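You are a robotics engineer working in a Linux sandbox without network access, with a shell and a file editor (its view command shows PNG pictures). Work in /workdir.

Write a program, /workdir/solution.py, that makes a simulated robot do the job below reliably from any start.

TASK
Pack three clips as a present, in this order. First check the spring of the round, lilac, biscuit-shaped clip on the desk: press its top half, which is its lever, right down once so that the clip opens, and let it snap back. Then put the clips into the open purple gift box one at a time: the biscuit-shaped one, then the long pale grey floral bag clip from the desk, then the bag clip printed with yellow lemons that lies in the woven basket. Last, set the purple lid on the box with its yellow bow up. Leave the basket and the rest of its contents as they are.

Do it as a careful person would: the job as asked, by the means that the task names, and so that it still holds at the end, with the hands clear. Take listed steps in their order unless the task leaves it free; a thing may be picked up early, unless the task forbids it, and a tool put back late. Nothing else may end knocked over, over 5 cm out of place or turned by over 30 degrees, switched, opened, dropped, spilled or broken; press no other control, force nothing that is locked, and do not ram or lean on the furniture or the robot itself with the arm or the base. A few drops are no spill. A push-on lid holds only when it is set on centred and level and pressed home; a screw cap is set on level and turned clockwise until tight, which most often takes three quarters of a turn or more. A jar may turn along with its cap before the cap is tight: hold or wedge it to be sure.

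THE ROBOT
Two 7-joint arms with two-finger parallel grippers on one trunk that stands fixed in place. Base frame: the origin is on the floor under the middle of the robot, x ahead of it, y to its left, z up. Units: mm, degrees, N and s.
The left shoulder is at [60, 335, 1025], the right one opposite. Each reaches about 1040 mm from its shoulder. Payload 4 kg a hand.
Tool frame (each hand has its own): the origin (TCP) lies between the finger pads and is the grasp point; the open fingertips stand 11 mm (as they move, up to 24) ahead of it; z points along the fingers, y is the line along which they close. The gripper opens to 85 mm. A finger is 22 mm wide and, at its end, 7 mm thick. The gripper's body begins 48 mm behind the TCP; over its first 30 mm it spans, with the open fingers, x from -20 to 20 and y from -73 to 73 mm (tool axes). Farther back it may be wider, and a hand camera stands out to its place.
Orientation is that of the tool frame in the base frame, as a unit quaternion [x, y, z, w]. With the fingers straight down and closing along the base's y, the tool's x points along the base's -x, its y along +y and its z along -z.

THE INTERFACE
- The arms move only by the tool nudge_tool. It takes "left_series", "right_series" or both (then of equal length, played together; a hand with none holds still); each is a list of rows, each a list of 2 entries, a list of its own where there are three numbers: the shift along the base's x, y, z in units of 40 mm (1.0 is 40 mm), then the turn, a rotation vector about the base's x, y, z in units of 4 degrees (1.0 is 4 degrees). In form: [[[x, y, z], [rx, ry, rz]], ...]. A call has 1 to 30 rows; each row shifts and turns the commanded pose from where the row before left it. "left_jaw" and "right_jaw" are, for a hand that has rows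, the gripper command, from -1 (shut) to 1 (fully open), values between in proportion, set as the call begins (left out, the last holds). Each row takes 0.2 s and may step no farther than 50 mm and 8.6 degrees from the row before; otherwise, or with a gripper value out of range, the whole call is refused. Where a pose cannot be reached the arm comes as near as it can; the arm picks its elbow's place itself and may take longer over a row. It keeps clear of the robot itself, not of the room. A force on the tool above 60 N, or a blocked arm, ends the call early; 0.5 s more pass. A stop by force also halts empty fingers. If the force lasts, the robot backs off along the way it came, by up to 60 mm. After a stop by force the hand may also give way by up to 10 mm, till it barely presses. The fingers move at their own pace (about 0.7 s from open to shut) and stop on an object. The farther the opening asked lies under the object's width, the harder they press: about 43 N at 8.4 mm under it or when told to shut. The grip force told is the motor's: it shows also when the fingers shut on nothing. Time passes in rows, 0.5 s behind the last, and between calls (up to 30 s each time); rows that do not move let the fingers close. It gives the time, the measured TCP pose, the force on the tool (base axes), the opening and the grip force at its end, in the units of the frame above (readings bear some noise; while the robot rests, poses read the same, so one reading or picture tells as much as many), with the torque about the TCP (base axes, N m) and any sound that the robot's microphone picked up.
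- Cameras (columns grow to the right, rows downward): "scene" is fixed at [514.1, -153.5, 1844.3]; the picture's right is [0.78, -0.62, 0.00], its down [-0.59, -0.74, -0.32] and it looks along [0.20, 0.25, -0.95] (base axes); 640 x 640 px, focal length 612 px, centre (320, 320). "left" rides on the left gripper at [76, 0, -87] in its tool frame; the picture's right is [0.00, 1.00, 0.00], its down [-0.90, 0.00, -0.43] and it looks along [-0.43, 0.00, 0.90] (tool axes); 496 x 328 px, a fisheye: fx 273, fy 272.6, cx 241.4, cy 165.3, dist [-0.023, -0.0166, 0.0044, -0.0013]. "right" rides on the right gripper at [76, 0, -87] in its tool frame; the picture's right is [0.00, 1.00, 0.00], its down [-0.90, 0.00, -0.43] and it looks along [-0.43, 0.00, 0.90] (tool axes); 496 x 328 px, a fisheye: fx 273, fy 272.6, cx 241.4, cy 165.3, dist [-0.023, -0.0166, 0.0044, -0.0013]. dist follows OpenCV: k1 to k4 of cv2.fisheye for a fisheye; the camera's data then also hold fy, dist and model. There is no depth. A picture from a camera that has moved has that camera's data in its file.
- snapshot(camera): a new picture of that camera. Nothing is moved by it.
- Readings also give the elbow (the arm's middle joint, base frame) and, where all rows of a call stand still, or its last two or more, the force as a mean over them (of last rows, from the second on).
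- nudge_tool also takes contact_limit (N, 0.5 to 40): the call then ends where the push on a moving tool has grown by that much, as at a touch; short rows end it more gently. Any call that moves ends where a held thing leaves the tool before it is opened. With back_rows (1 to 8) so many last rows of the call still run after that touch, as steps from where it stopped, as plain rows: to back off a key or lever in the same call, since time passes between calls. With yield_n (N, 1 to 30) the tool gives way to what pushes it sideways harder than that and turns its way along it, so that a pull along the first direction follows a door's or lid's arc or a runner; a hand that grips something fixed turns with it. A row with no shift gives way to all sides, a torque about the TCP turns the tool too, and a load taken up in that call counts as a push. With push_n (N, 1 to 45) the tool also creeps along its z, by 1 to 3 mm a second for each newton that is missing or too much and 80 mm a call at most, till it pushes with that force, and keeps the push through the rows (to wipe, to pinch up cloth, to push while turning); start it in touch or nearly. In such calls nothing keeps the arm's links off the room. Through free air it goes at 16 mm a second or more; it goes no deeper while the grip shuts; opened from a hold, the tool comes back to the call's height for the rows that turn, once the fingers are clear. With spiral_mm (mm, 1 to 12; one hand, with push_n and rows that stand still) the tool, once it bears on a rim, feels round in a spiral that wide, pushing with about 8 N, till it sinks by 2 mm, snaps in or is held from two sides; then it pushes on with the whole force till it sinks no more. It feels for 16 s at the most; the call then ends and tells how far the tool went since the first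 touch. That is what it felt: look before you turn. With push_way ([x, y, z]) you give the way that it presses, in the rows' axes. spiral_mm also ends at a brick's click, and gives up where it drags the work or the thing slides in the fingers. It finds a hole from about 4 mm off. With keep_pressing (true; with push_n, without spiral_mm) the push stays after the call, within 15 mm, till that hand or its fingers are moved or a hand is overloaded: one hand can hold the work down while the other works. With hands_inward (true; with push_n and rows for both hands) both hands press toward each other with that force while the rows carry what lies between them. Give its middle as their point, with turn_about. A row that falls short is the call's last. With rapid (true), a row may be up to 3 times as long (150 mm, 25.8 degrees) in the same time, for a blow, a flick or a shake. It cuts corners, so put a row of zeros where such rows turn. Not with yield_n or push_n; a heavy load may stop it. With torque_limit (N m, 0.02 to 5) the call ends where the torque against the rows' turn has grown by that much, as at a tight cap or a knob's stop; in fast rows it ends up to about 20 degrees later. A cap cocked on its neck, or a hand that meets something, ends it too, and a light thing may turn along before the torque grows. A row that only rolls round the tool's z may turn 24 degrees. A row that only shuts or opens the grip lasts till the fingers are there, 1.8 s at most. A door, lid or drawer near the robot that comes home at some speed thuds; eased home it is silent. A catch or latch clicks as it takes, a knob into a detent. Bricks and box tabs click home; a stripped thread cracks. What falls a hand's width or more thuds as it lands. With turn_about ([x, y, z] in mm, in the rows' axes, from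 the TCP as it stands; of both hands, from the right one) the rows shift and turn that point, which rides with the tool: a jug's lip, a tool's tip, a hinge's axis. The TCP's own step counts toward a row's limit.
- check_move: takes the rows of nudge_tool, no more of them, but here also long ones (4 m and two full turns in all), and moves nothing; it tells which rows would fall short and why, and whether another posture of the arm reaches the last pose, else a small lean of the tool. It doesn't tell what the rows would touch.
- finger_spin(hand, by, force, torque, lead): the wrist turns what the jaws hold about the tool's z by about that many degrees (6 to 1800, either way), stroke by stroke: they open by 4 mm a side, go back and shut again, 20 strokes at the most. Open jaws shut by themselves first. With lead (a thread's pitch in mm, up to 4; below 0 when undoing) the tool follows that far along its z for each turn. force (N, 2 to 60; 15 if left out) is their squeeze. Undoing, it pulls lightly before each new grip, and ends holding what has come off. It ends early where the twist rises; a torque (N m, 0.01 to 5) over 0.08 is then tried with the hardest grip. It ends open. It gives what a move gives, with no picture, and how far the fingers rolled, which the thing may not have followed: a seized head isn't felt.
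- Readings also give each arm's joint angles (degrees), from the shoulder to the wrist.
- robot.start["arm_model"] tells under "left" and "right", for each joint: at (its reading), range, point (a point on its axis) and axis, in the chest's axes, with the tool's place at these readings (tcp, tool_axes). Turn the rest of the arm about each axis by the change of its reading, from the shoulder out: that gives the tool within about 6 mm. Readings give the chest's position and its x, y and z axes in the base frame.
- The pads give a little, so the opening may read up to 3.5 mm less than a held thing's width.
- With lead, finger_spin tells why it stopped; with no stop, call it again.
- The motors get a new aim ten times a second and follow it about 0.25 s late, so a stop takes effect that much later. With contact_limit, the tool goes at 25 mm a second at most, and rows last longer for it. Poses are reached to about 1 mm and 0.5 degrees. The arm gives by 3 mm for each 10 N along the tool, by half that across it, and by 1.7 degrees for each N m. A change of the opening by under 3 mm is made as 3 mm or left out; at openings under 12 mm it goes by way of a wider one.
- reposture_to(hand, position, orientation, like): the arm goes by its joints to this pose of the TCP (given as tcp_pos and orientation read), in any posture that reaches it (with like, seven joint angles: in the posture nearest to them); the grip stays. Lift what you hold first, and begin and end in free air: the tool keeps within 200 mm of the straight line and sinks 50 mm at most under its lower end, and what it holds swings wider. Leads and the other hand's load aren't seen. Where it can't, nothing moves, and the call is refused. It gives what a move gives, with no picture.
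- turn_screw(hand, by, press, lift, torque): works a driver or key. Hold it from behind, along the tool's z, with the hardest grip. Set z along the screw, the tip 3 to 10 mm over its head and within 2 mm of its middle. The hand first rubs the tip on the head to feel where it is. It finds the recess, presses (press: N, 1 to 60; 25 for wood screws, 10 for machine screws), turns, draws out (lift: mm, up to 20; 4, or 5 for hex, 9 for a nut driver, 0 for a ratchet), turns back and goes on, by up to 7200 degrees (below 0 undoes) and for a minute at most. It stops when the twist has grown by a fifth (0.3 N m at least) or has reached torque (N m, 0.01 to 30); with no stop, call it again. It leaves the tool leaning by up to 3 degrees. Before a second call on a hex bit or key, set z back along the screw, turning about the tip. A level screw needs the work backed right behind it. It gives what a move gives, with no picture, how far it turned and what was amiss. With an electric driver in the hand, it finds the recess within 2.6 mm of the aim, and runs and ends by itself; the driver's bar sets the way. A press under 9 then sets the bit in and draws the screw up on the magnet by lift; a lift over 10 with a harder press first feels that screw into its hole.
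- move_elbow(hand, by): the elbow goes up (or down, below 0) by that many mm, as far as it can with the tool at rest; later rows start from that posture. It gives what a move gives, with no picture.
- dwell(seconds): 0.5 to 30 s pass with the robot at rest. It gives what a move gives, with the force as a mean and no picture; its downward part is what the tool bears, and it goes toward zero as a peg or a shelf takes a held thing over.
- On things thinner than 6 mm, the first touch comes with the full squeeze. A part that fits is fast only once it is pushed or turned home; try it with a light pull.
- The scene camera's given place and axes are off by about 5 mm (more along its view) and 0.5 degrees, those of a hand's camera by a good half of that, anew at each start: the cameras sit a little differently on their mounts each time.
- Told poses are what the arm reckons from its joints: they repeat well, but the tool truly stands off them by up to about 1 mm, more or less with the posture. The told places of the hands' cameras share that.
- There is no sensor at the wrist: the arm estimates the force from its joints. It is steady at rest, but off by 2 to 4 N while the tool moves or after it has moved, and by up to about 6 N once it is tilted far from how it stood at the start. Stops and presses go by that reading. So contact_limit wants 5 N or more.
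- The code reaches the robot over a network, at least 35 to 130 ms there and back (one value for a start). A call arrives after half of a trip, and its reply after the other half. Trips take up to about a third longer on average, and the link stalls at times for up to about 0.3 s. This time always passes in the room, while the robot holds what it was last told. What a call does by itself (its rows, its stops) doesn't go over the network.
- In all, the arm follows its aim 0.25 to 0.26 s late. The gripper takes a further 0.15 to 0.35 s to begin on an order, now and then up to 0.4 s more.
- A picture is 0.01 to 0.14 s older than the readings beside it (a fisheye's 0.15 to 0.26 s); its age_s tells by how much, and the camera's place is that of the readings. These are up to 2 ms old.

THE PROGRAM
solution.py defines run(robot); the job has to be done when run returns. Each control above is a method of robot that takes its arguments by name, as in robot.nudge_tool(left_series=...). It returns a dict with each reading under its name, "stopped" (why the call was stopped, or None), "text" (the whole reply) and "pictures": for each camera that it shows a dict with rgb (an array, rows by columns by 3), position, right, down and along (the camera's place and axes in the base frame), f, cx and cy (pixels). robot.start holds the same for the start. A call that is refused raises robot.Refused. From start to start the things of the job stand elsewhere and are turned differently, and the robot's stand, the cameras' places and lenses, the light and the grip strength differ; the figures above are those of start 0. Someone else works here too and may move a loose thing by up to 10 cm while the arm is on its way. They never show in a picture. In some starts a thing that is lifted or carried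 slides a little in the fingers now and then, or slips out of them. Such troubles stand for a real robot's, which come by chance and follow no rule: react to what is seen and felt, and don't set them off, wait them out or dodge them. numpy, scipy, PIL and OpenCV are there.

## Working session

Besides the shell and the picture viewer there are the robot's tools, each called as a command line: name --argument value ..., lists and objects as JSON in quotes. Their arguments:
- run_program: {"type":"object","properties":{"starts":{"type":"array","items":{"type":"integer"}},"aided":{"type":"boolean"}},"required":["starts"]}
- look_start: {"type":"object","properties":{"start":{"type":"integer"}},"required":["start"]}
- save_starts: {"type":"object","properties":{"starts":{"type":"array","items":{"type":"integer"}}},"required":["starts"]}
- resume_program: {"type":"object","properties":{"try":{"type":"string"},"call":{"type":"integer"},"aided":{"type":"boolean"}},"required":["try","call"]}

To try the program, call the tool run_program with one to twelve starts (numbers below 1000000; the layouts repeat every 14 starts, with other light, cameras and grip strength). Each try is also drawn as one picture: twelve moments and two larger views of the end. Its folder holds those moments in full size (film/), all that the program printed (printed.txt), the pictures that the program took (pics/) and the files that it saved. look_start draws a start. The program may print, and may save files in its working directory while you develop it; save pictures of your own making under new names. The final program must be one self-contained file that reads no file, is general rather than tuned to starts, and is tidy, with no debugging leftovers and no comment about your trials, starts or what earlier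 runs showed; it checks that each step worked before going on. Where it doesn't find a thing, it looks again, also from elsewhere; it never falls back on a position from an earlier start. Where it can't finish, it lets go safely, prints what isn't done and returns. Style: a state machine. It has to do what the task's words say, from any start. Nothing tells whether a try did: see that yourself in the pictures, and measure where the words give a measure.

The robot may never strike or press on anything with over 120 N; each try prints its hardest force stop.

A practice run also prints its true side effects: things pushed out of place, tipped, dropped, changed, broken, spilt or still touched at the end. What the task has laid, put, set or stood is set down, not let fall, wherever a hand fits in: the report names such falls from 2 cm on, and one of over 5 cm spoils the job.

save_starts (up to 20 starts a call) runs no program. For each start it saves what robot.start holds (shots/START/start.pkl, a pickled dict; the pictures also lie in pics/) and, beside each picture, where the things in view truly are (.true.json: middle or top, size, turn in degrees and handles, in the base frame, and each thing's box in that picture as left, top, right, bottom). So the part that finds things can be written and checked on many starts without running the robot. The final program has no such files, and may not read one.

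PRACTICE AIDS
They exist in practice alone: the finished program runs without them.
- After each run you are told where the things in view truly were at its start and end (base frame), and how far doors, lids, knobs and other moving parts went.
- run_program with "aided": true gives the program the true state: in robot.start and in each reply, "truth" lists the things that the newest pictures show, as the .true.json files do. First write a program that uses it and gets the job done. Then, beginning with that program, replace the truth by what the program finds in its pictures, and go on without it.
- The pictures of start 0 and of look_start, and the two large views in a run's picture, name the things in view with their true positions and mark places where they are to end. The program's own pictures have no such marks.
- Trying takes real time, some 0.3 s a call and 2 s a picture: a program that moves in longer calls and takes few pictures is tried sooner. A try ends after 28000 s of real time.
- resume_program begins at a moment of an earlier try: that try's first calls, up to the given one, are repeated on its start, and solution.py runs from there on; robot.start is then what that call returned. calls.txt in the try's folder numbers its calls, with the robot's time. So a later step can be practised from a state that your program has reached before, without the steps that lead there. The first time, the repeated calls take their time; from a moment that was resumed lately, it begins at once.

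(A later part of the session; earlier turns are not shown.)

View /workdir/tmp/sheet0.png

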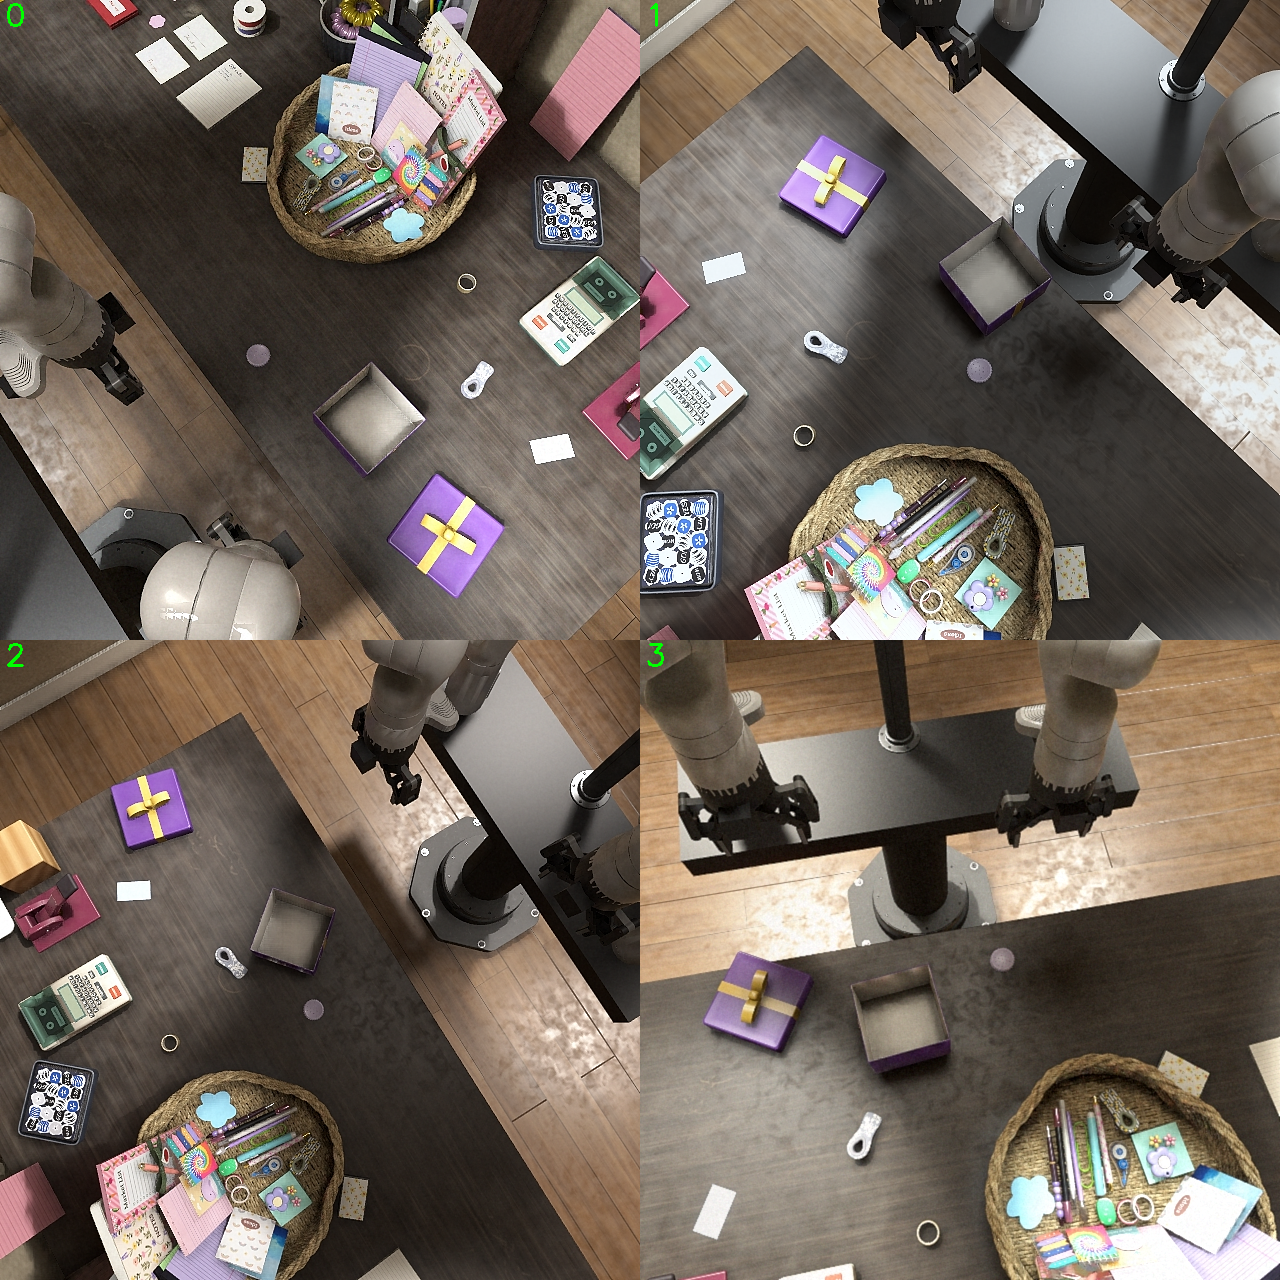

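View /workdir/tmp/sheet1.png

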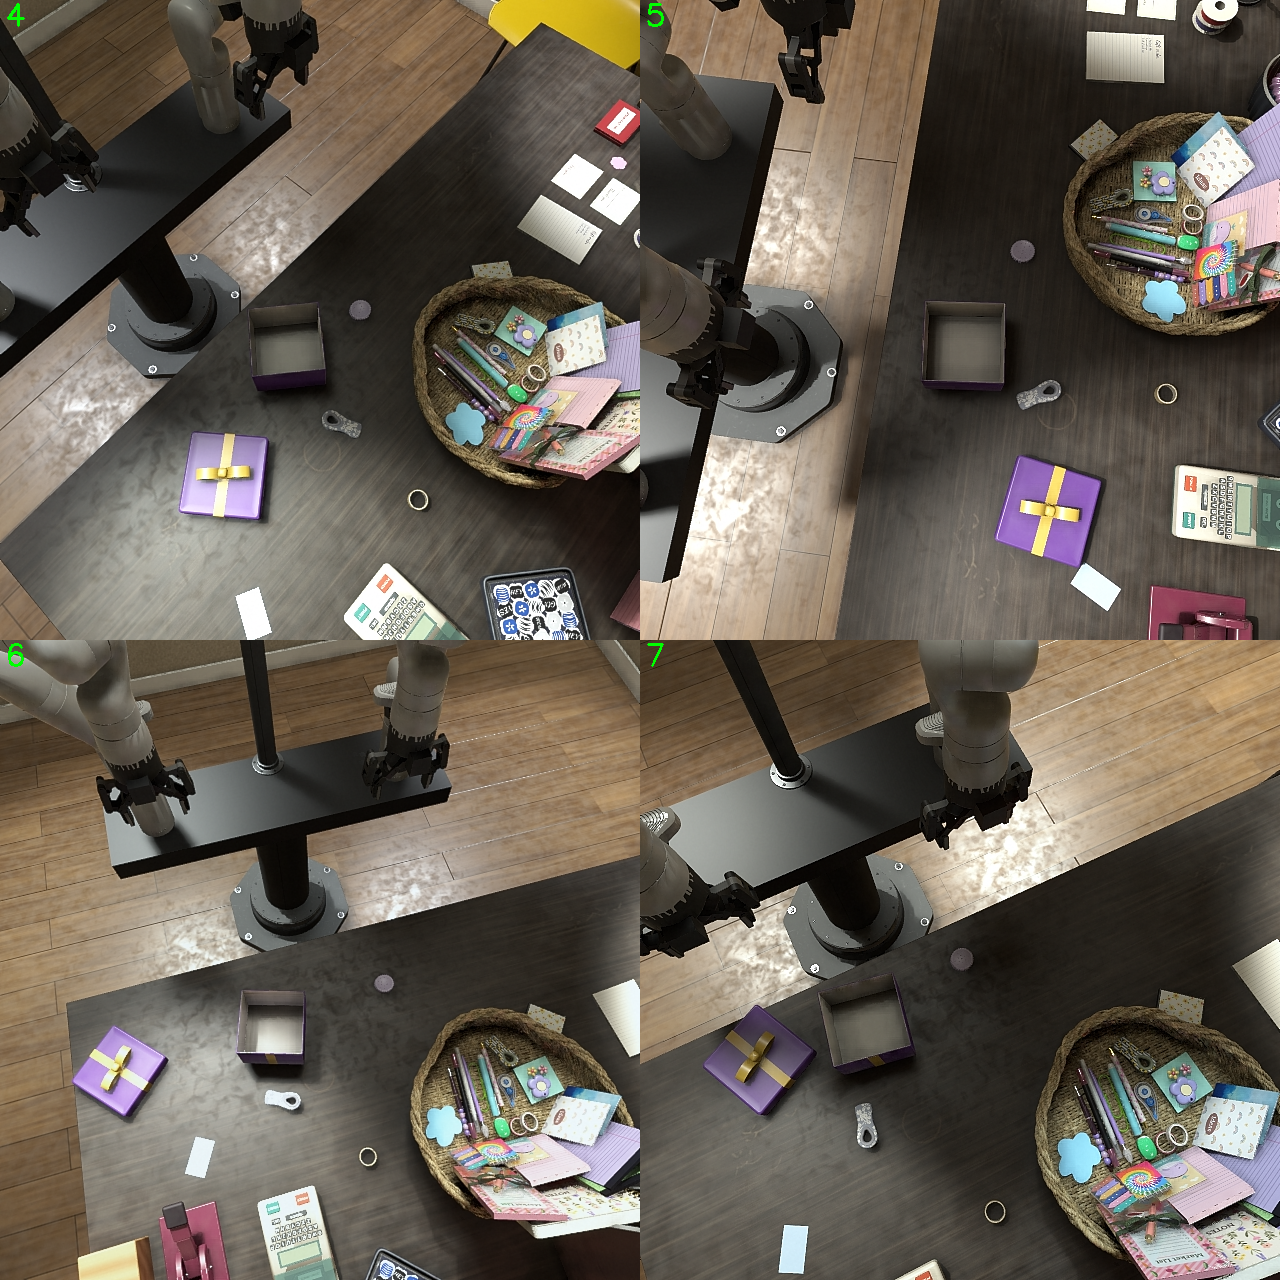

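View /workdir/tmp/sheet2.png

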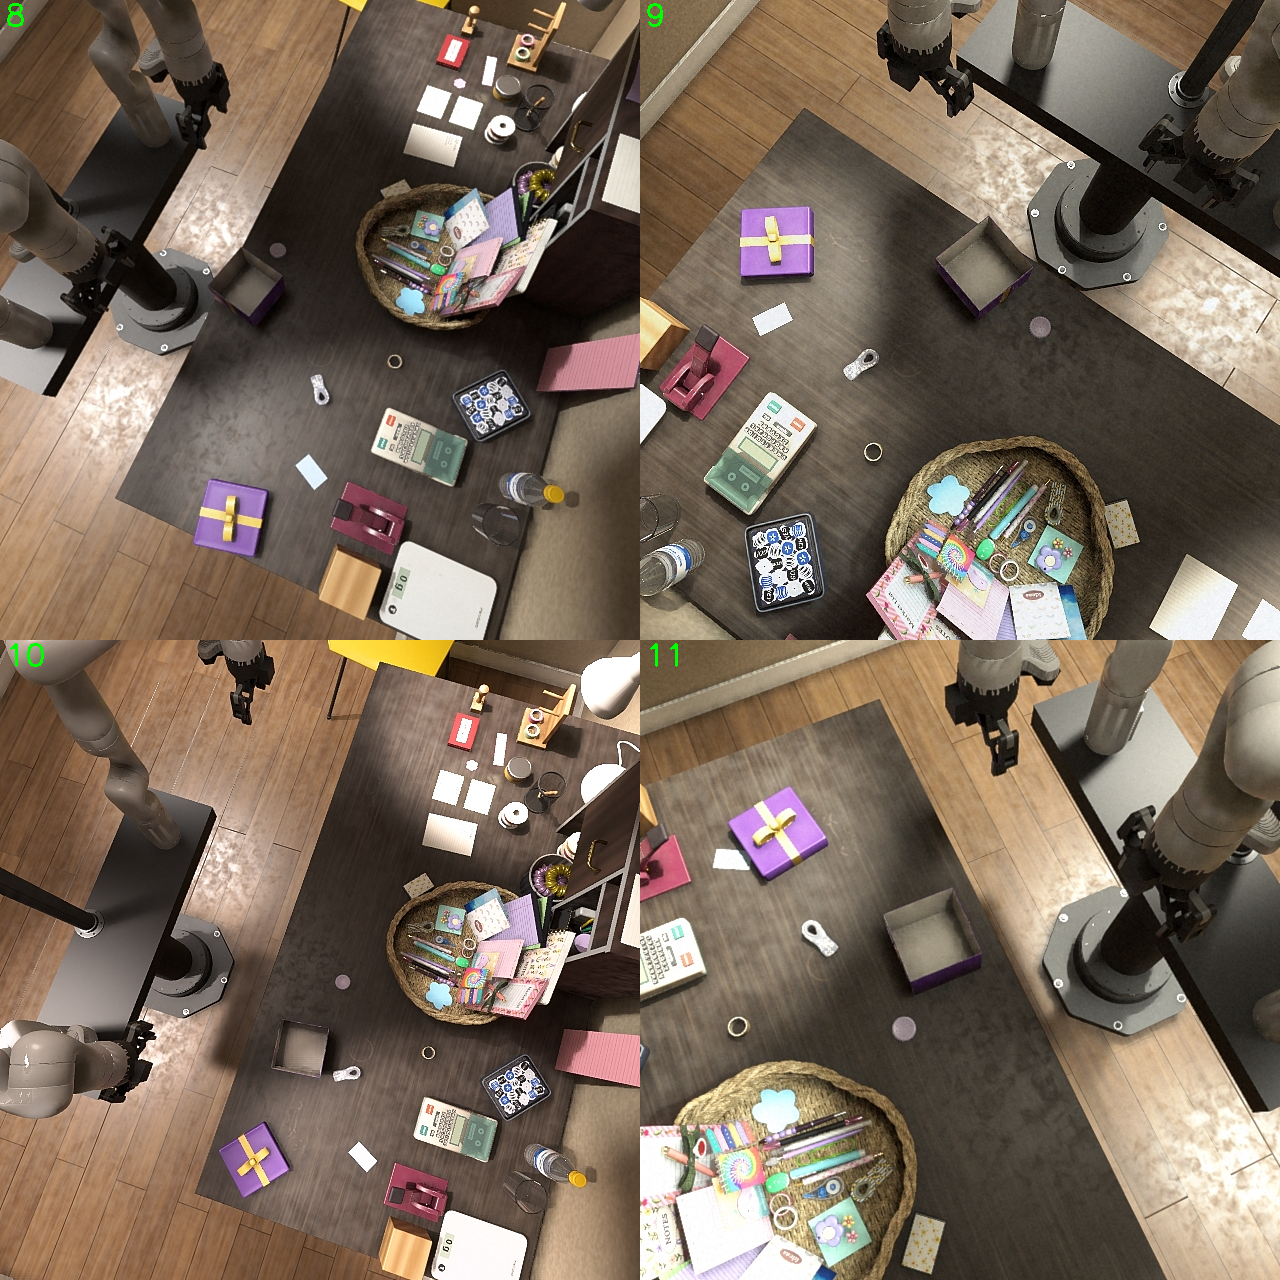

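View /workdir/tmp/sheet3.png

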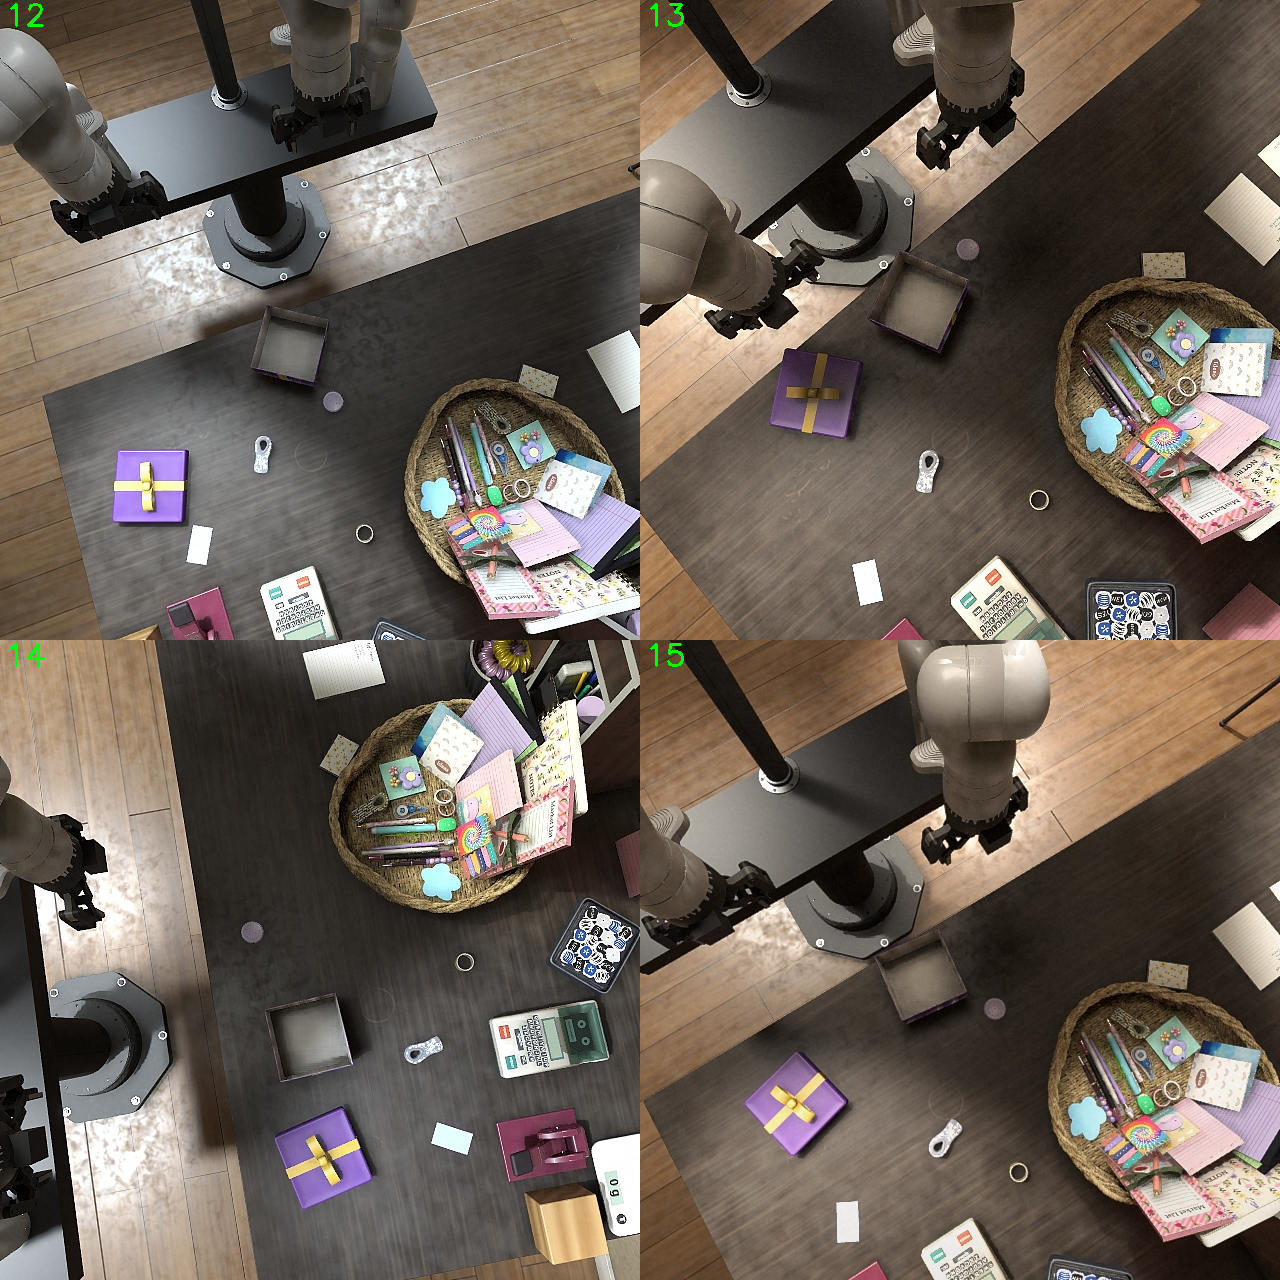

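```bash
cd /workdir; cat > devlib.py <<'E'
import numpy as np, math, pickle, cv2
from scipy.spatial.transform import Rotation as Rot
R0=np.diag([-1.,1.,-1.])
def Rz(d): return Rot.from_euler('z',d,degrees=True).as_matrix()
def Ry(d): return Rot.from_euler('y',d,degrees=True).as_matrix()
def Rx(d): return Rot.from_euler('x',d,degrees=True).as_matrix()
def down(yaw,pitch=0,roll=0): return Rz(yaw)@Ry(pitch)@Rx(roll)@R0
class Dev:
    def __init__(s,robot):
        s.r=robot; s.last=robot.start; s.n=0; s.truth={}
        s.note(robot.start)
    def note(s,rep):
        for t in rep.get('truth',[]) or []:
            s.truth[t['name']]=t
        if 'left_tcp_pos' in rep: s.last=rep
        return rep
    def pose(s,h):
        return np.array(s.last[h+'_tcp_pos'],float),Rot.from_quat(s.last[h+'_orientation']).as_matrix()
    def rows(s,h,p,R,step=45,astep=8):
        p0,Ra=s.pose(h)
        if R is None: R=Ra
        d=np.array(p,float)-p0; rv=Rot.from_matrix(R@Ra.T).as_rotvec(degrees=True)
        n=max(1,math.ceil(np.linalg.norm(d)/step),math.ceil(np.linalg.norm(rv)/astep))
        return [[(d/n/40).tolist(),(rv/n/4).tolist()]]*n
    def go(s,h,p,R=None,gap=None,step=45,astep=8,quiet=False,**kw):
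        rows=s.rows(h,p,R,step,astep)
        if gap is not None: kw[h+'_jaw']=gap/42.5-1
        while rows:
            rep=s.note(s.r.nudge_tool(**{h+'_series':rows[:30]},**kw)); rows=rows[30:]
            if rep['stopped']: break
        if not quiet: print(h,'go',np.round(p,1),'->',rep[h+'_tcp_pos'],'F',rep[h+'_contact_force'],'gap',rep[h+'_finger_gap'],rep[h+'_grasp_force'],'q',rep[h+'_joint angles'],rep['stopped'],list(rep.get('pictures',{})),'t',rep['clock'])
        return rep
    def snap(s,cam,name):
        rep=s.note(s.r.snapshot(camera=cam))
        pic=dict(rep['pictures'][cam]); pic['truth']=dict(s.truth)
        pic['read']={k:v for k,v in s.last.items() if k not in('pictures','truth','text','arm_model')}
        pickle.dump(pic,open(name+'.pkl','wb'))
        return pic
E
cat > mk.sh <<'E'
#!/bin/bash
cat devlib.py $1 > solution.py
E
chmod +x mk.sh
cat > e1.py <<'E'
def run(robot):
    D=Dev(robot); T=D.truth
    b=np.array(T['biscuit clip lever']['centre'])
    rep=D.go('left',b+[0,0,120],down(0)); print(rep['text']); print(rep.keys())
    rep=robot.snapshot(camera='left'); print(rep['text'],rep.keys())
    D.snap('left','b0')
    D.go('left',b+[0,0,40],down(0)); D.snap('left','b1')
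    D.go('left',b+[40,0,30],down(0)); D.snap('left','b2')
    D.go('left',b+[-60,0,30],down(0,-20)); D.snap('left','b3')
    for yaw in (-90,90,180):
        rep=robot.check_move(left_series=[[[0,0,0],[0,0,yaw/4]]]); print(yaw,rep['text'])
    D.go('left',b+[0,0,200],down(0))
    l=np.array(T['lemon print bag clip']['centre'])
    D.go('left',l+[0,0,200],down(0)); D.snap('left','l0')
    D.go('left',l+[20,0,100],down(0)); D.snap('left','l1')
    g=np.array(T['grey floral bag clip']['centre'])
    l=np.array(T['box lid']['centre'])
    D.go('right',l+[0,0,150],down(0)); D.snap('right','d0')
    D.go('right',l+[0,0,70],down(0)); D.snap('right','d1')
    D.go('right',l+[-120,0,50],down(0,-30)); D.snap('right','d2')
    D.go('right',l+[0,0,200],down(0))
    x=np.array(T['gift box']['centre'])
    D.go('right',x+[0,0,170],down(0)); D.snap('right','x0')
    D.go('right',g+[0,0,200],down(0)); D.snap('right','g0')
    D.go('right',g+[20,0,60],down(0)); D.snap('right','g1')
    D.snap('scene','s')
E
./mk.sh e1.py
```

```text
(no output)
```

run_program --starts '[0]' --aided true

```text
start 0: the program ran to its end; ended at 24 s after 31 calls; force stops 0; side effects: none; picture: runs/002_start0/film.png
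truly, at the start (base frame, mm): biscuit clip lever middle [608.0, 132.0, 770.0], turned to -0.0 degrees (shut 0.0, open 16.0); biscuit shaped clip middle [609.0, 132.0, 764.0], turned 114.0 degrees; gift box middle [681.0, -85.0, 808.0], turned 3.0 degrees; grey floral bag clip middle [889.0, -149.0, 765.0], turned 103.0 degrees; lemon print bag clip middle [880.0, 333.0, 775.0], turned -69.0 degrees; box lid middle [667.0, -306.0, 786.0], turned -77.0 degrees
truly, at the end (base frame, mm): biscuit clip lever middle [608.0, 132.0, 770.0], turned to -0.0 degrees (shut 0.0, open 16.0); biscuit shaped clip middle [609.0, 132.0, 764.0], turned 114.0 degrees; gift box middle [681.0, -85.0, 808.0], turned 3.0 degrees; grey floral bag clip middle [889.0, -149.0, 765.0], turned 103.0 degrees; lemon print bag clip middle [880.0, 333.0, 775.0], turned -69.0 degrees; box lid middle [667.0, -306.0, 786.0], turned -77.0 degrees; long marker cap middle [871.0, 232.0, 775.0], turned 83.0 degrees; lemon print bag clip lever middle [877.0, 332.0, 781.0], turned to -0.0 degrees (shut 0.0, open 20.0); lilac crystal pen middle [905.0, 248.0, 774.0], turned 85.0 degrees; white pencil middle [925.0, 237.0, 774.0], turned 83.0 degrees; teal highlighter middle [929.0, 280.0, 776.0], turned 82.0 degrees; floral click pen middle [916.0, 294.0, 774.0], turned 85.0 degrees; grey floral bag clip lever middle [892.0, -149.0, 772.0], turned to -0.0 degrees (shut 0.0, open 20.0); black twin marker middle [936.0, 224.0, 775.0], turned 83.0 degrees; giant paper clip middle [934.0, 260.0, 771.0], turned -90.0 degrees; correction tape supply reel middle [941.0, 316.0, 775.0], turned to -0.0 degrees (shut 0.0, open 360.0)
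truly, parts that move: biscuit clip lever turns from 0 (shut) to 16 (open) degrees: -0 at the start, -0 to -0 on the way, -0 at the end; lemon print bag clip lever turns from 0 (shut) to 20 (open) degrees: -0 at the start, -0 to -0 on the way, -0 at the end; correction tape supply reel turns from 0 (shut) to 360 (open) degrees: -0 at the start, -0 to -0 on the way, -0 at the end; grey floral bag clip lever turns from 0 (shut) to 20 (open) degrees: -0 at the start, -0 to -0 on the way, -0 at the end
_force', 'left_joint angles', 'left_elbow', 'right_tcp_pos', 'right_orientation', 'right_contact_force', 'right_ft_torque', 'right_finger_gap', 'right_grasp_force', 'right_joint angles', 'right_elbow', "left joints allow a turn about the tool's z of", 'chest position', 'chest axes', 'truth', 'pictures'])
taken dict_keys(['stopped', 'text', 'taken', 'truth', 'pictures'])
left go [608. 132. 810.] -> [607.4, 132.1, 809.7] F [-0.3, 0.2, -0.5] gap 85.1 0.1 q [6.4, 53.2, -26.8, 73.5, 25.0, 59.0, 143.3] None [] t 3.1
left go [648. 132. 800.] -> [648.4, 132.3, 800.2] F [-0.8, 0.2, 0.4] gap 85.1 0.1 q [6.9, 58.7, -26.7, 62.9, 25.1, 63.9, 146.8] None [] t 4.0
left go [548. 132. 800.] -> [547.6, 132.3, 800.4] F [0.1, -0.6, -0.6] gap 85.1 0.1 q [23.0, 38.4, -6.2, 109.5, 44.4, 18.8, 112.1] None [] t 5.7
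-90 left hand would fall short: row 1 (row 1: joint 7 at its end (1 is at the shoulder); short by 0.0 mm and 20.0 degrees; another posture of the arm reaches the last pose)
90 every row is in reach
180 every row is in reach
left go [608. 132. 970.] -> [608.6, 131.9, 969.1] F [-0.5, 0.7, -0.8] gap 85.1 0.2 q [7.0, 44.0, -28.6, 60.1, 19.8, 80.2, 148.1] None [] t 7.7
left go [880. 333. 975.] -> [742.4, 232.6, 971.2] F [-1.1, 0.4, 0.1] gap 85.1 0.1 q [7.6, 68.8, -24.2, 3.1, 23.8, 108.2, 171.2] None [] t 9.7
left go [900. 333. 875.] -> [745.4, 235.0, 968.8] F [0.1, 0.1, 1.1] gap 85.1 0.0 q [7.7, 69.8, -24.0, 1.1, 24.0, 108.8, 171.9] None [] t 10.8
right go [ 667. -306.  936.] -> [667.6, -306.5, 935.1] F [-1.0, 1.1, 0.1] gap 85.1 0.1 q [-12.9, 50.9, -37.2, 56.3, 28.1, 80.6, 162.4] None [] t 12.9
right go [ 667. -306.  856.] -> [667.4, -305.6, 856.5] F [-0.2, -0.4, 1.7] gap 85.1 0.0 q [-13.0, 55.0, -35.4, 63.3, 30.5, 70.4, 159.5] None [] t 13.9
right go [ 547. -306.  836.] -> [545.8, -306.3, 836.7] F [1.5, 0.5, 1.3] gap 85.1 0.0 q [23.6, 30.7, 26.6, 128.0, 58.7, -13.3, 115.0] None [] t 16.6
right go [ 667. -306.  986.] -> [666.7, -305.8, 985.4] F [-1.1, -0.3, -0.1] gap 85.1 0.1 q [-13.6, 50.7, -44.7, 49.7, 32.9, 89.6, 161.0] None [] t 20.2
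right go [681. -85. 978.] -> [681.7, -84.1, 977.7] F [-0.3, -0.5, -0.4] gap 85.1 0.0 q [14.8, 60.8, -39.2, 24.7, 34.6, 99.1, 149.4] None [] t 21.8
right go [ 889. -149.  965.] -> [707.5, -93.3, 976.3] F [-2.0, 0.4, -0.3] gap 85.1 0.0 q [19.7, 69.0, -36.8, 2.3, 36.6, 108.7, 158.7] None [] t 23.0
right go [ 909. -149.  825.] -> [712.1, -94.9, 972.2] F [-0.7, -0.2, 0.0] gap 85.1 0.0 q [19.2, 69.2, -36.9, 2.8, 36.4, 107.7, 159.3] None [] t 23.9
```

```bash
cd /workdir; ls runs/002_start0 runs/002_start0/pics; head -30 runs/002_start0/printed.txt; head -20 runs/002_start0/calls.txt; cat > mont.py <<'E'
import sys,pickle,numpy as np,cv2,glob,os
def load(p):
    if p.endswith('.pkl'): return pickle.load(open(p,'rb'))['rgb'][:,:,::-1].copy()
    return cv2.imread(p)
def mont(ims,cols):
    h=max(i.shape[0] for i in ims); w=max(i.shape[1] for i in ims)
    ims=[cv2.copyMakeBorder(i if i.ndim==3 else cv2.cvtColor(i,cv2.COLOR_GRAY2BGR),0,h-i.shape[0],0,w-i.shape[1],0) for i in ims]
    while len(ims)%cols: ims.append(np.zeros((h,w,3),np.uint8))
    return np.vstack([np.hstack(ims[i:i+cols]) for i in range(0,len(ims),cols)])
if __name__=='__main__':
    out,cols,sc=sys.argv[1],int(sys.argv[2]),float(sys.argv[3])
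    ims=[]
    for p in sys.argv[4:]:
        i=load(p); i=cv2.resize(i,None,fx=sc,fy=sc,interpolation=cv2.INTER_CUBIC if sc>1 else cv2.INTER_AREA)
        cv2.putText(i,os.path.basename(p)[:-4],(3,14),0,.5,(0,255,0),1); ims.append(i)
    cv2.imwrite(out,mont(ims,cols))
E
R=runs/002_start0; python3 mont.py tmp/m.png 3 1 $R/{b0,b1,b2,b3,d0,d1,d2,x0,l1}.pkl
```

```text
runs/002_start0:
b0.pkl
b1.pkl
b2.pkl
b3.pkl
calls.txt
d0.pkl
d1.pkl
d2.pkl
film
film.png
g0.pkl
g1.pkl
l0.pkl
l1.pkl
pics
printed.txt
s.pkl
solution.py
x0.pkl

runs/002_start0/pics:
000_left.json
000_left.png
000_right.json
000_right.png
000_scene.json
000_scene.png
002_left.json
002_left.png
003_left.json
003_left.png
005_left.json
005_left.png
007_left.json
007_left.png
010_left.json
010_left.png
016_left.json
016_left.png
019_left.json
019_left.png
021_right.json
021_right.png
023_right.json
023_right.png
026_right.json
026_right.png
030_right.json
030_right.png
032_right.json
032_right.png
034_right.json
034_right.png
035_scene.json
035_scene.png
left go [608. 132. 890.] -> [608.4, 131.6, 890.5] F [0.0, 0.0, -0.1] gap 85.1 0.1 q [6.1, 47.9, -28.5, 68.0, 22.2, 69.4, 145.7] None [] t 2.0
clock: 2.0
left_tcp_pos: [608.4, 131.6, 890.5]
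left_orientation: [0.0, 1.0, 0.0, -0.001]
left_contact_force: [0.0, 0.0, -0.1]
left_ft_torque: [-0.08, -0.16, 0.16]
left_finger_gap: 85.1
left_grasp_force: 0.1
left_joint angles: [6.1, 47.9, -28.5, 68.0, 22.2, 69.4, 145.7]
left_elbow: [369.0, 303.0, 1308.9]
right_tcp_pos: [430.6, -159.9, 1076.4]
right_orientation: [0.0, 1.0, 0.001, 0.0]
right_contact_force: [0.2, -0.5, 0.5]
right_ft_torque: [0.09, 0.0, -0.01]
right_finger_gap: 85.1
right_grasp_force: 0.0
right_joint angles: [-9.2, 18.9, -47.1, 84.4, 13.8, 82.6, 141.8]
right_elbow: [189.0, -358.0, 1424.0]
left joints allow a turn about the tool's z of: [40.0, -360.0]
chest position: [-0.2, -0.2, 1024.9]
chest axes: [[1.0, 0.0, 0.0001], [0.0, 1.0, 0.0], [-0.0001, 0.0, 1.0]]
dict_keys(['stopped', 'text', 'clock', 'left_tcp_pos', 'left_orientation', 'left_contact_force', 'left_ft_torque', 'left_finger_gap', 'left_grasp_force', 'left_joint angles', 'left_elbow', 'right_tcp_pos', 'right_orientation', 'right_contact_force', 'right_ft_torque', 'right_finger_gap', 'right_grasp_force', 'right_joint angles', 'right_elbow', "left joints allow a turn about the tool's z of", 'chest position', 'chest axes', 'truth', 'pictures'])
taken dict_keys(['stopped', 'text', 'taken', 'truth', 'pictures'])
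left go [608. 132. 810.] -> [607.4, 132.1, 809.7] F [-0.3, 0.2, -0.5] gap 85.1 0.1 q [6.4, 53.2, -26.8, 73.5, 25.0, 59.0, 143.3] None [] t 3.1
left go [648. 132. 800.] -> [648.4, 132.3, 800.2] F [-0.8, 0.2, 0.4] gap 85.1 0.1 q [6.9, 58.7, -26.7, 62.9, 25.1, 63.9, 146.8] None [] t 4.0
left go [548. 132. 800.] -> [547.6, 132.3, 800.4] F [0.1, -0.6, -0.6] gap 85.1 0.1 q [23.0, 38.4, -6.2, 109.5, 44.4, 18.8, 112.1] None [] t 5.7
-90 left hand would fall short: row 1 (row 1: joint 7 at its end (1 is at the shoulder); short by 0.0 mm and 20.0 degrees; another posture of the arm reaches the last pose)
90 every row is in reach
180 every row is in reach
left go [608. 132. 970.] -> [608.6, 131.9, 969.1] F [-0.5, 0.7, -0.8] gap 85.1 0.2 q [7.0, 44.0, -28.6, 60.1, 19.8, 80.2, 148.1] None [] t 7.7
1 2.0 s nudge_tool
2 2.0 s snapshot
3 2.1 s snapshot
4 3.1 s nudge_tool
5 3.2 s snapshot
6 4.0 s nudge_tool
7 4.1 s snapshot
8 5.7 s nudge_tool
9 5.7 s snapshot
10 5.8 s check_move
11 5.9 s check_move
12 6.0 s check_move
13 7.7 s nudge_tool
14 9.7 s nudge_tool
15 9.8 s snapshot
16 10.8 s nudge_tool
17 10.9 s snapshot
18 12.9 s nudge_tool
19 12.9 s snapshot
20 13.9 s nudge_tool
```

View /workdir/tmp/m.png

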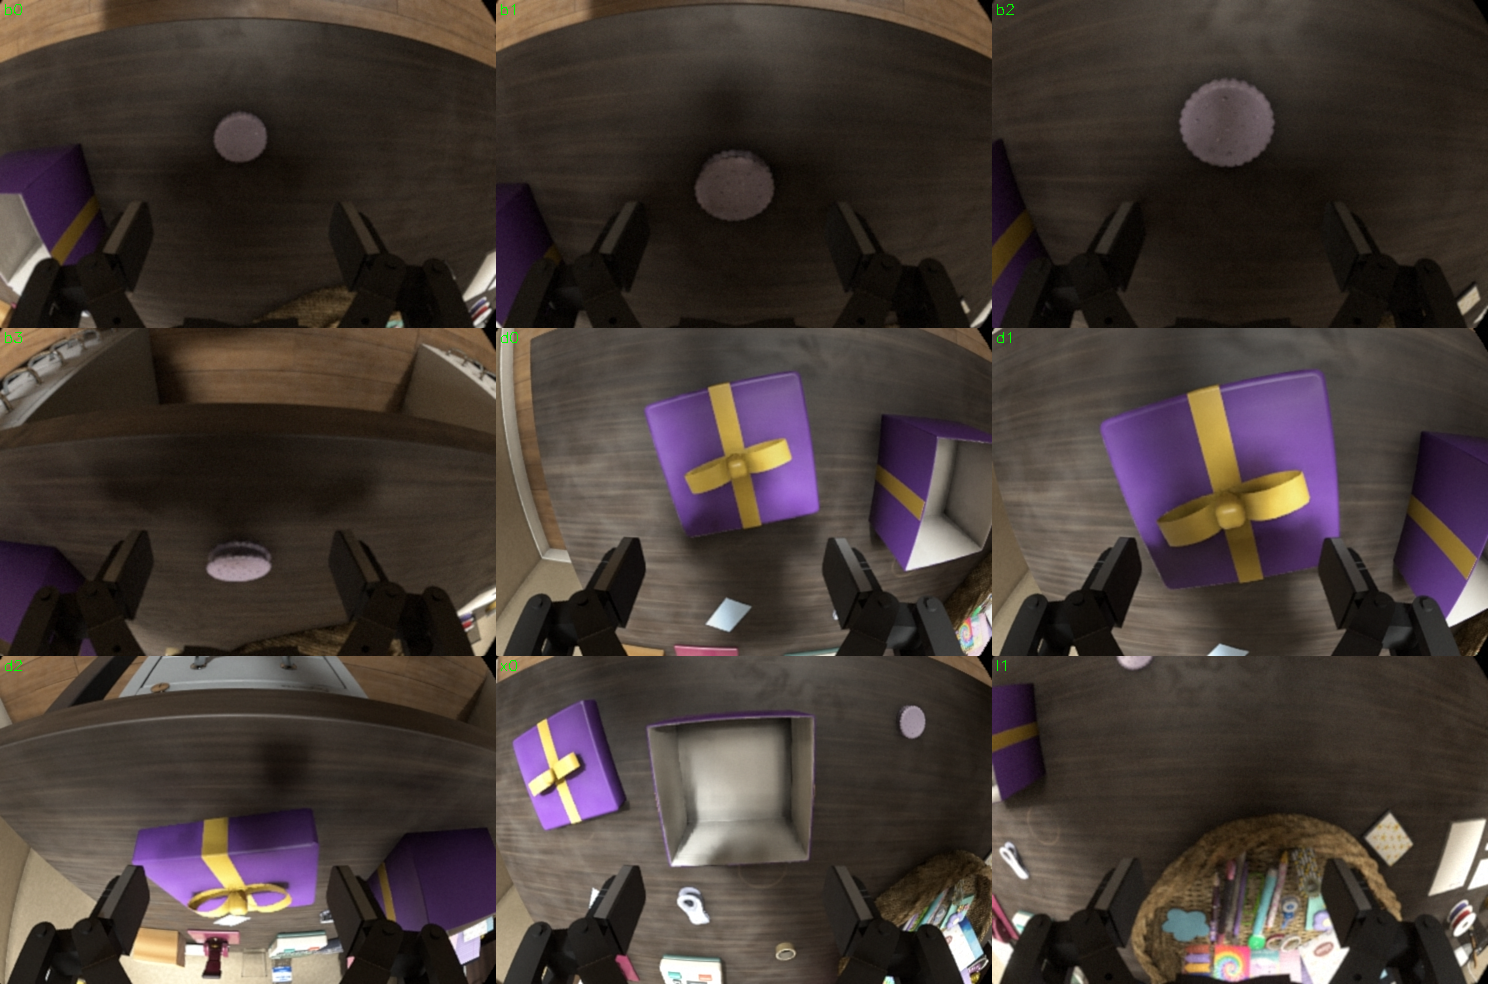

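```bash
cd /workdir; cat > cam.py <<'E'
import numpy as np,cv2
def project(pic,P):
    P=np.asarray(P,float)-pic['position']
    x=P@np.asarray(pic['right']);y=P@np.asarray(pic['down']);z=P@np.asarray(pic['along'])
    if pic.get('model')=='fisheye':
        r=np.hypot(x,y)+1e-9; th=np.arctan2(r,z); k=pic['dist']; t2=th*th
        d=th*(1+t2*(k[0]+t2*(k[1]+t2*(k[2]+t2*k[3]))))/r
        return np.stack([pic['cx']+pic['f']*x*d,pic['cy']+pic['fy']*y*d],-1)
    return np.stack([pic['cx']+pic['f']*x/z,pic['cy']+pic['f']*y/z],-1)
def ortho(pic,c,half,res,z=None):
    n=int(round(2*half/res)); a=(np.arange(n)-(n-1)/2)*res
    X,Y=np.meshgrid(c[0]+a,c[1]-a)
    uv=project(pic,np.stack([X,Y,np.full_like(X,c[2] if z is None else z)],-1)).astype(np.float32)
    return cv2.remap(pic['rgb'],uv[...,0],uv[...,1],cv2.INTER_CUBIC)
E
python3 -c "
import pickle,cv2,numpy as np
from cam import *
from mont import mont
ims=[]
for n in ['b1','b2','b3']:
    p=pickle.load(open(f'runs/002_start0/{n}.pkl','rb'))
    u,v=project(p,[608,132,770]).astype(int)
    i=p['rgb'][v-55:v+55,u-55:u+55,::-1].astype(float)
    i=np.clip(i*255/np.percentile(i,99.5),0,255).astype(np.uint8)
    ims.append(cv2.resize(i,None,fx=4,fy=4,interpolation=cv2.INTER_CUBIC))
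cv2.imwrite('tmp/m.png',mont(ims,3))
"
```

```text
(no output)
```

View /workdir/tmp/m.png

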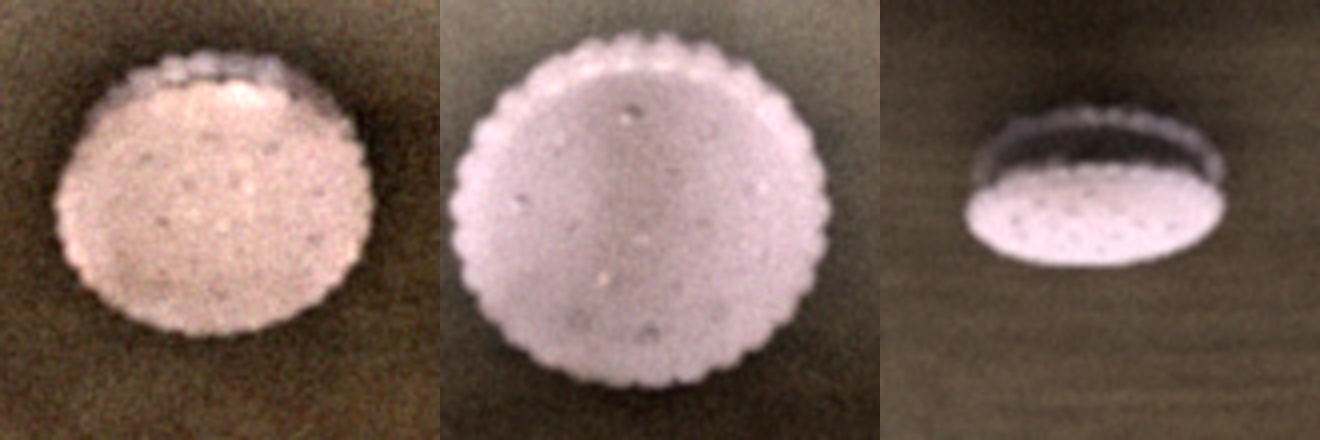

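```bash
cd /workdir; cat >> devlib.py <<'E'
SH={'left':np.array([60,335,1025.]),'right':np.array([60,-335,1025.])}
def ori(psi,lean=(0,0)):
    return Rot.from_rotvec([lean[1],-lean[0],0],degrees=True).as_matrix()@Rz(psi)@np.diag([1.,-1,-1])
def split(R):
    z=R[:,2]; a=math.degrees(math.acos(min(1,-z[2]))); h=np.hypot(z[0],z[1])+1e-12
    lean=z[:2]/h*a
    Q=Rot.from_rotvec([lean[1],-lean[0],0],degrees=True).as_matrix().T@R
    return math.degrees(math.atan2(Q[1,0],Q[0,0])),lean
def need(h,p,lo=0,lim=720):
    u=np.array(p[:2])-SH[h][:2]; u/=np.linalg.norm(u)
    for a in np.arange(lo,70,1.):
        if np.linalg.norm(np.array(p)-310*ori(0,u*a)[:,2]-SH[h])<lim: break
    return u*a
def go2(s,h,p,psi,lean=None,gap=None,step=45,astep=8,settle=1,lo=0,**kw):
    p=np.array(p,float)
    if lean is None: lean=need(h,p,lo)
    lean=np.array(lean,float)
    p0,Ra=s.pose(h); psi0,l0=split(Ra)
    psi0=(psi0+200)%360-200
    n=max(1,math.ceil(np.linalg.norm(p-p0)/step),math.ceil(np.hypot(abs(psi-psi0),np.linalg.norm(lean-l0))/astep))
    rows=[];Rp=Ra
    for i in range(1,n+1):
        R=ori(psi0+(psi-psi0)*i/n,l0+(lean-l0)*i/n)
        rows.append([((p-p0)/n/40).tolist(),(Rot.from_matrix(R@Rp.T).as_rotvec(degrees=True)/4).tolist()]);Rp=R
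    rows+=[[[0,0,0],[0,0,0]]]*settle
    if gap is not None: kw[h+'_jaw']=gap/42.5-1
    while rows:
        rep=s.note(s.r.nudge_tool(**{h+'_series':rows[:30]},**kw)); rows=rows[30:]
        if rep['stopped']: break
    a,l=split(s.pose(h)[1])
    print(h,'go',np.round(p,1),round(psi,1),np.round(lean,1),'->',rep[h+'_tcp_pos'],round(a,1),np.round(l,1),'F',rep[h+'_contact_force'],'gap',rep[h+'_finger_gap'],rep[h+'_grasp_force'],'q',np.round(rep[h+'_joint angles']).astype(int),rep['stopped'],'t',rep['clock'])
    return rep
Dev.go2=go2
def view(s,h,target,psi,height,off=0,lo=0):
    """camera `height` above target and `off` beyond it along psi"""
    c=np.array(target,float)+[off*math.cos(math.radians(psi)),off*math.sin(math.radians(psi)),height]
    lean=np.zeros(2)
    for _ in range(6):
        p=c-ori(psi,lean)@[76,0,-87]; lean=need(h,p,lo)
    return s.go2(h,c-ori(psi,lean)@[76,0,-87],psi,lean)
Dev.view=view
E
cat > e2.py <<'E'
def run(robot):
    D=Dev(robot); T=D.truth
    b=np.array(T['biscuit clip lever']['centre'])
    D.go2('left',b+[0,0,200],-180)
    for k,psi in enumerate([-180,-135,-90,-45,0,45,90]):
        D.view('left',b,psi,115,100); D.snap('left',f'b{k}')
    D.go2('left',b+[0,0,200],0)
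    l=np.array(T['lemon print bag clip']['centre'])
    D.view('left',l,0,300,0); D.snap('left','l0')
    D.view('left',l,0,200,0); D.snap('left','l1')
    D.view('left',l,0,150,0); D.snap('left','l2')
    D.view('left',l,-60,200,60); D.snap('left','l3')
    D.view('left',l,60,200,60); D.snap('left','l4')
    D.go2('left',[600,200,950],0)
    g=np.array(T['grey floral bag clip']['centre'])
    D.go2('right',[600,-200,1000],0)
    D.view('right',g,10,200,0); D.snap('right','g0')
    D.view('right',g,10,140,0); D.snap('right','g1')
    D.view('right',g,100,140,70); D.snap('right','g2')
    D.view('right',g,-70,140,70); D.snap('right','g3')
    D.go2('right',[600,-200,1000],0)
    D.go2('left',[600,120,1000],0,(0,0),gap=40)
    D.go2('right',[600,-200,960],-90,(0,45)); D.snap('right','h0')
    D.go2('left',[600,120,1000],-90,(0,0)); D.snap('right','h1')
    D.go2('left',[600,120,1000],90,(0,0)); D.snap('right','h2')
    D.snap('scene','s')
    for k in range(3):
        r=robot.nudge_tool(left_series=[[[0,0,0],[0,0,0]]]); print(r['left_tcp_pos'],r['left_orientation'])
    for k in range(6):
        r=robot.nudge_tool(left_series=[[[0.01,0,0],[0,0,0]]]); print(r['left_tcp_pos'],r['left_orientation'])
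E
./mk.sh e2.py
```

```text
(no output)
```

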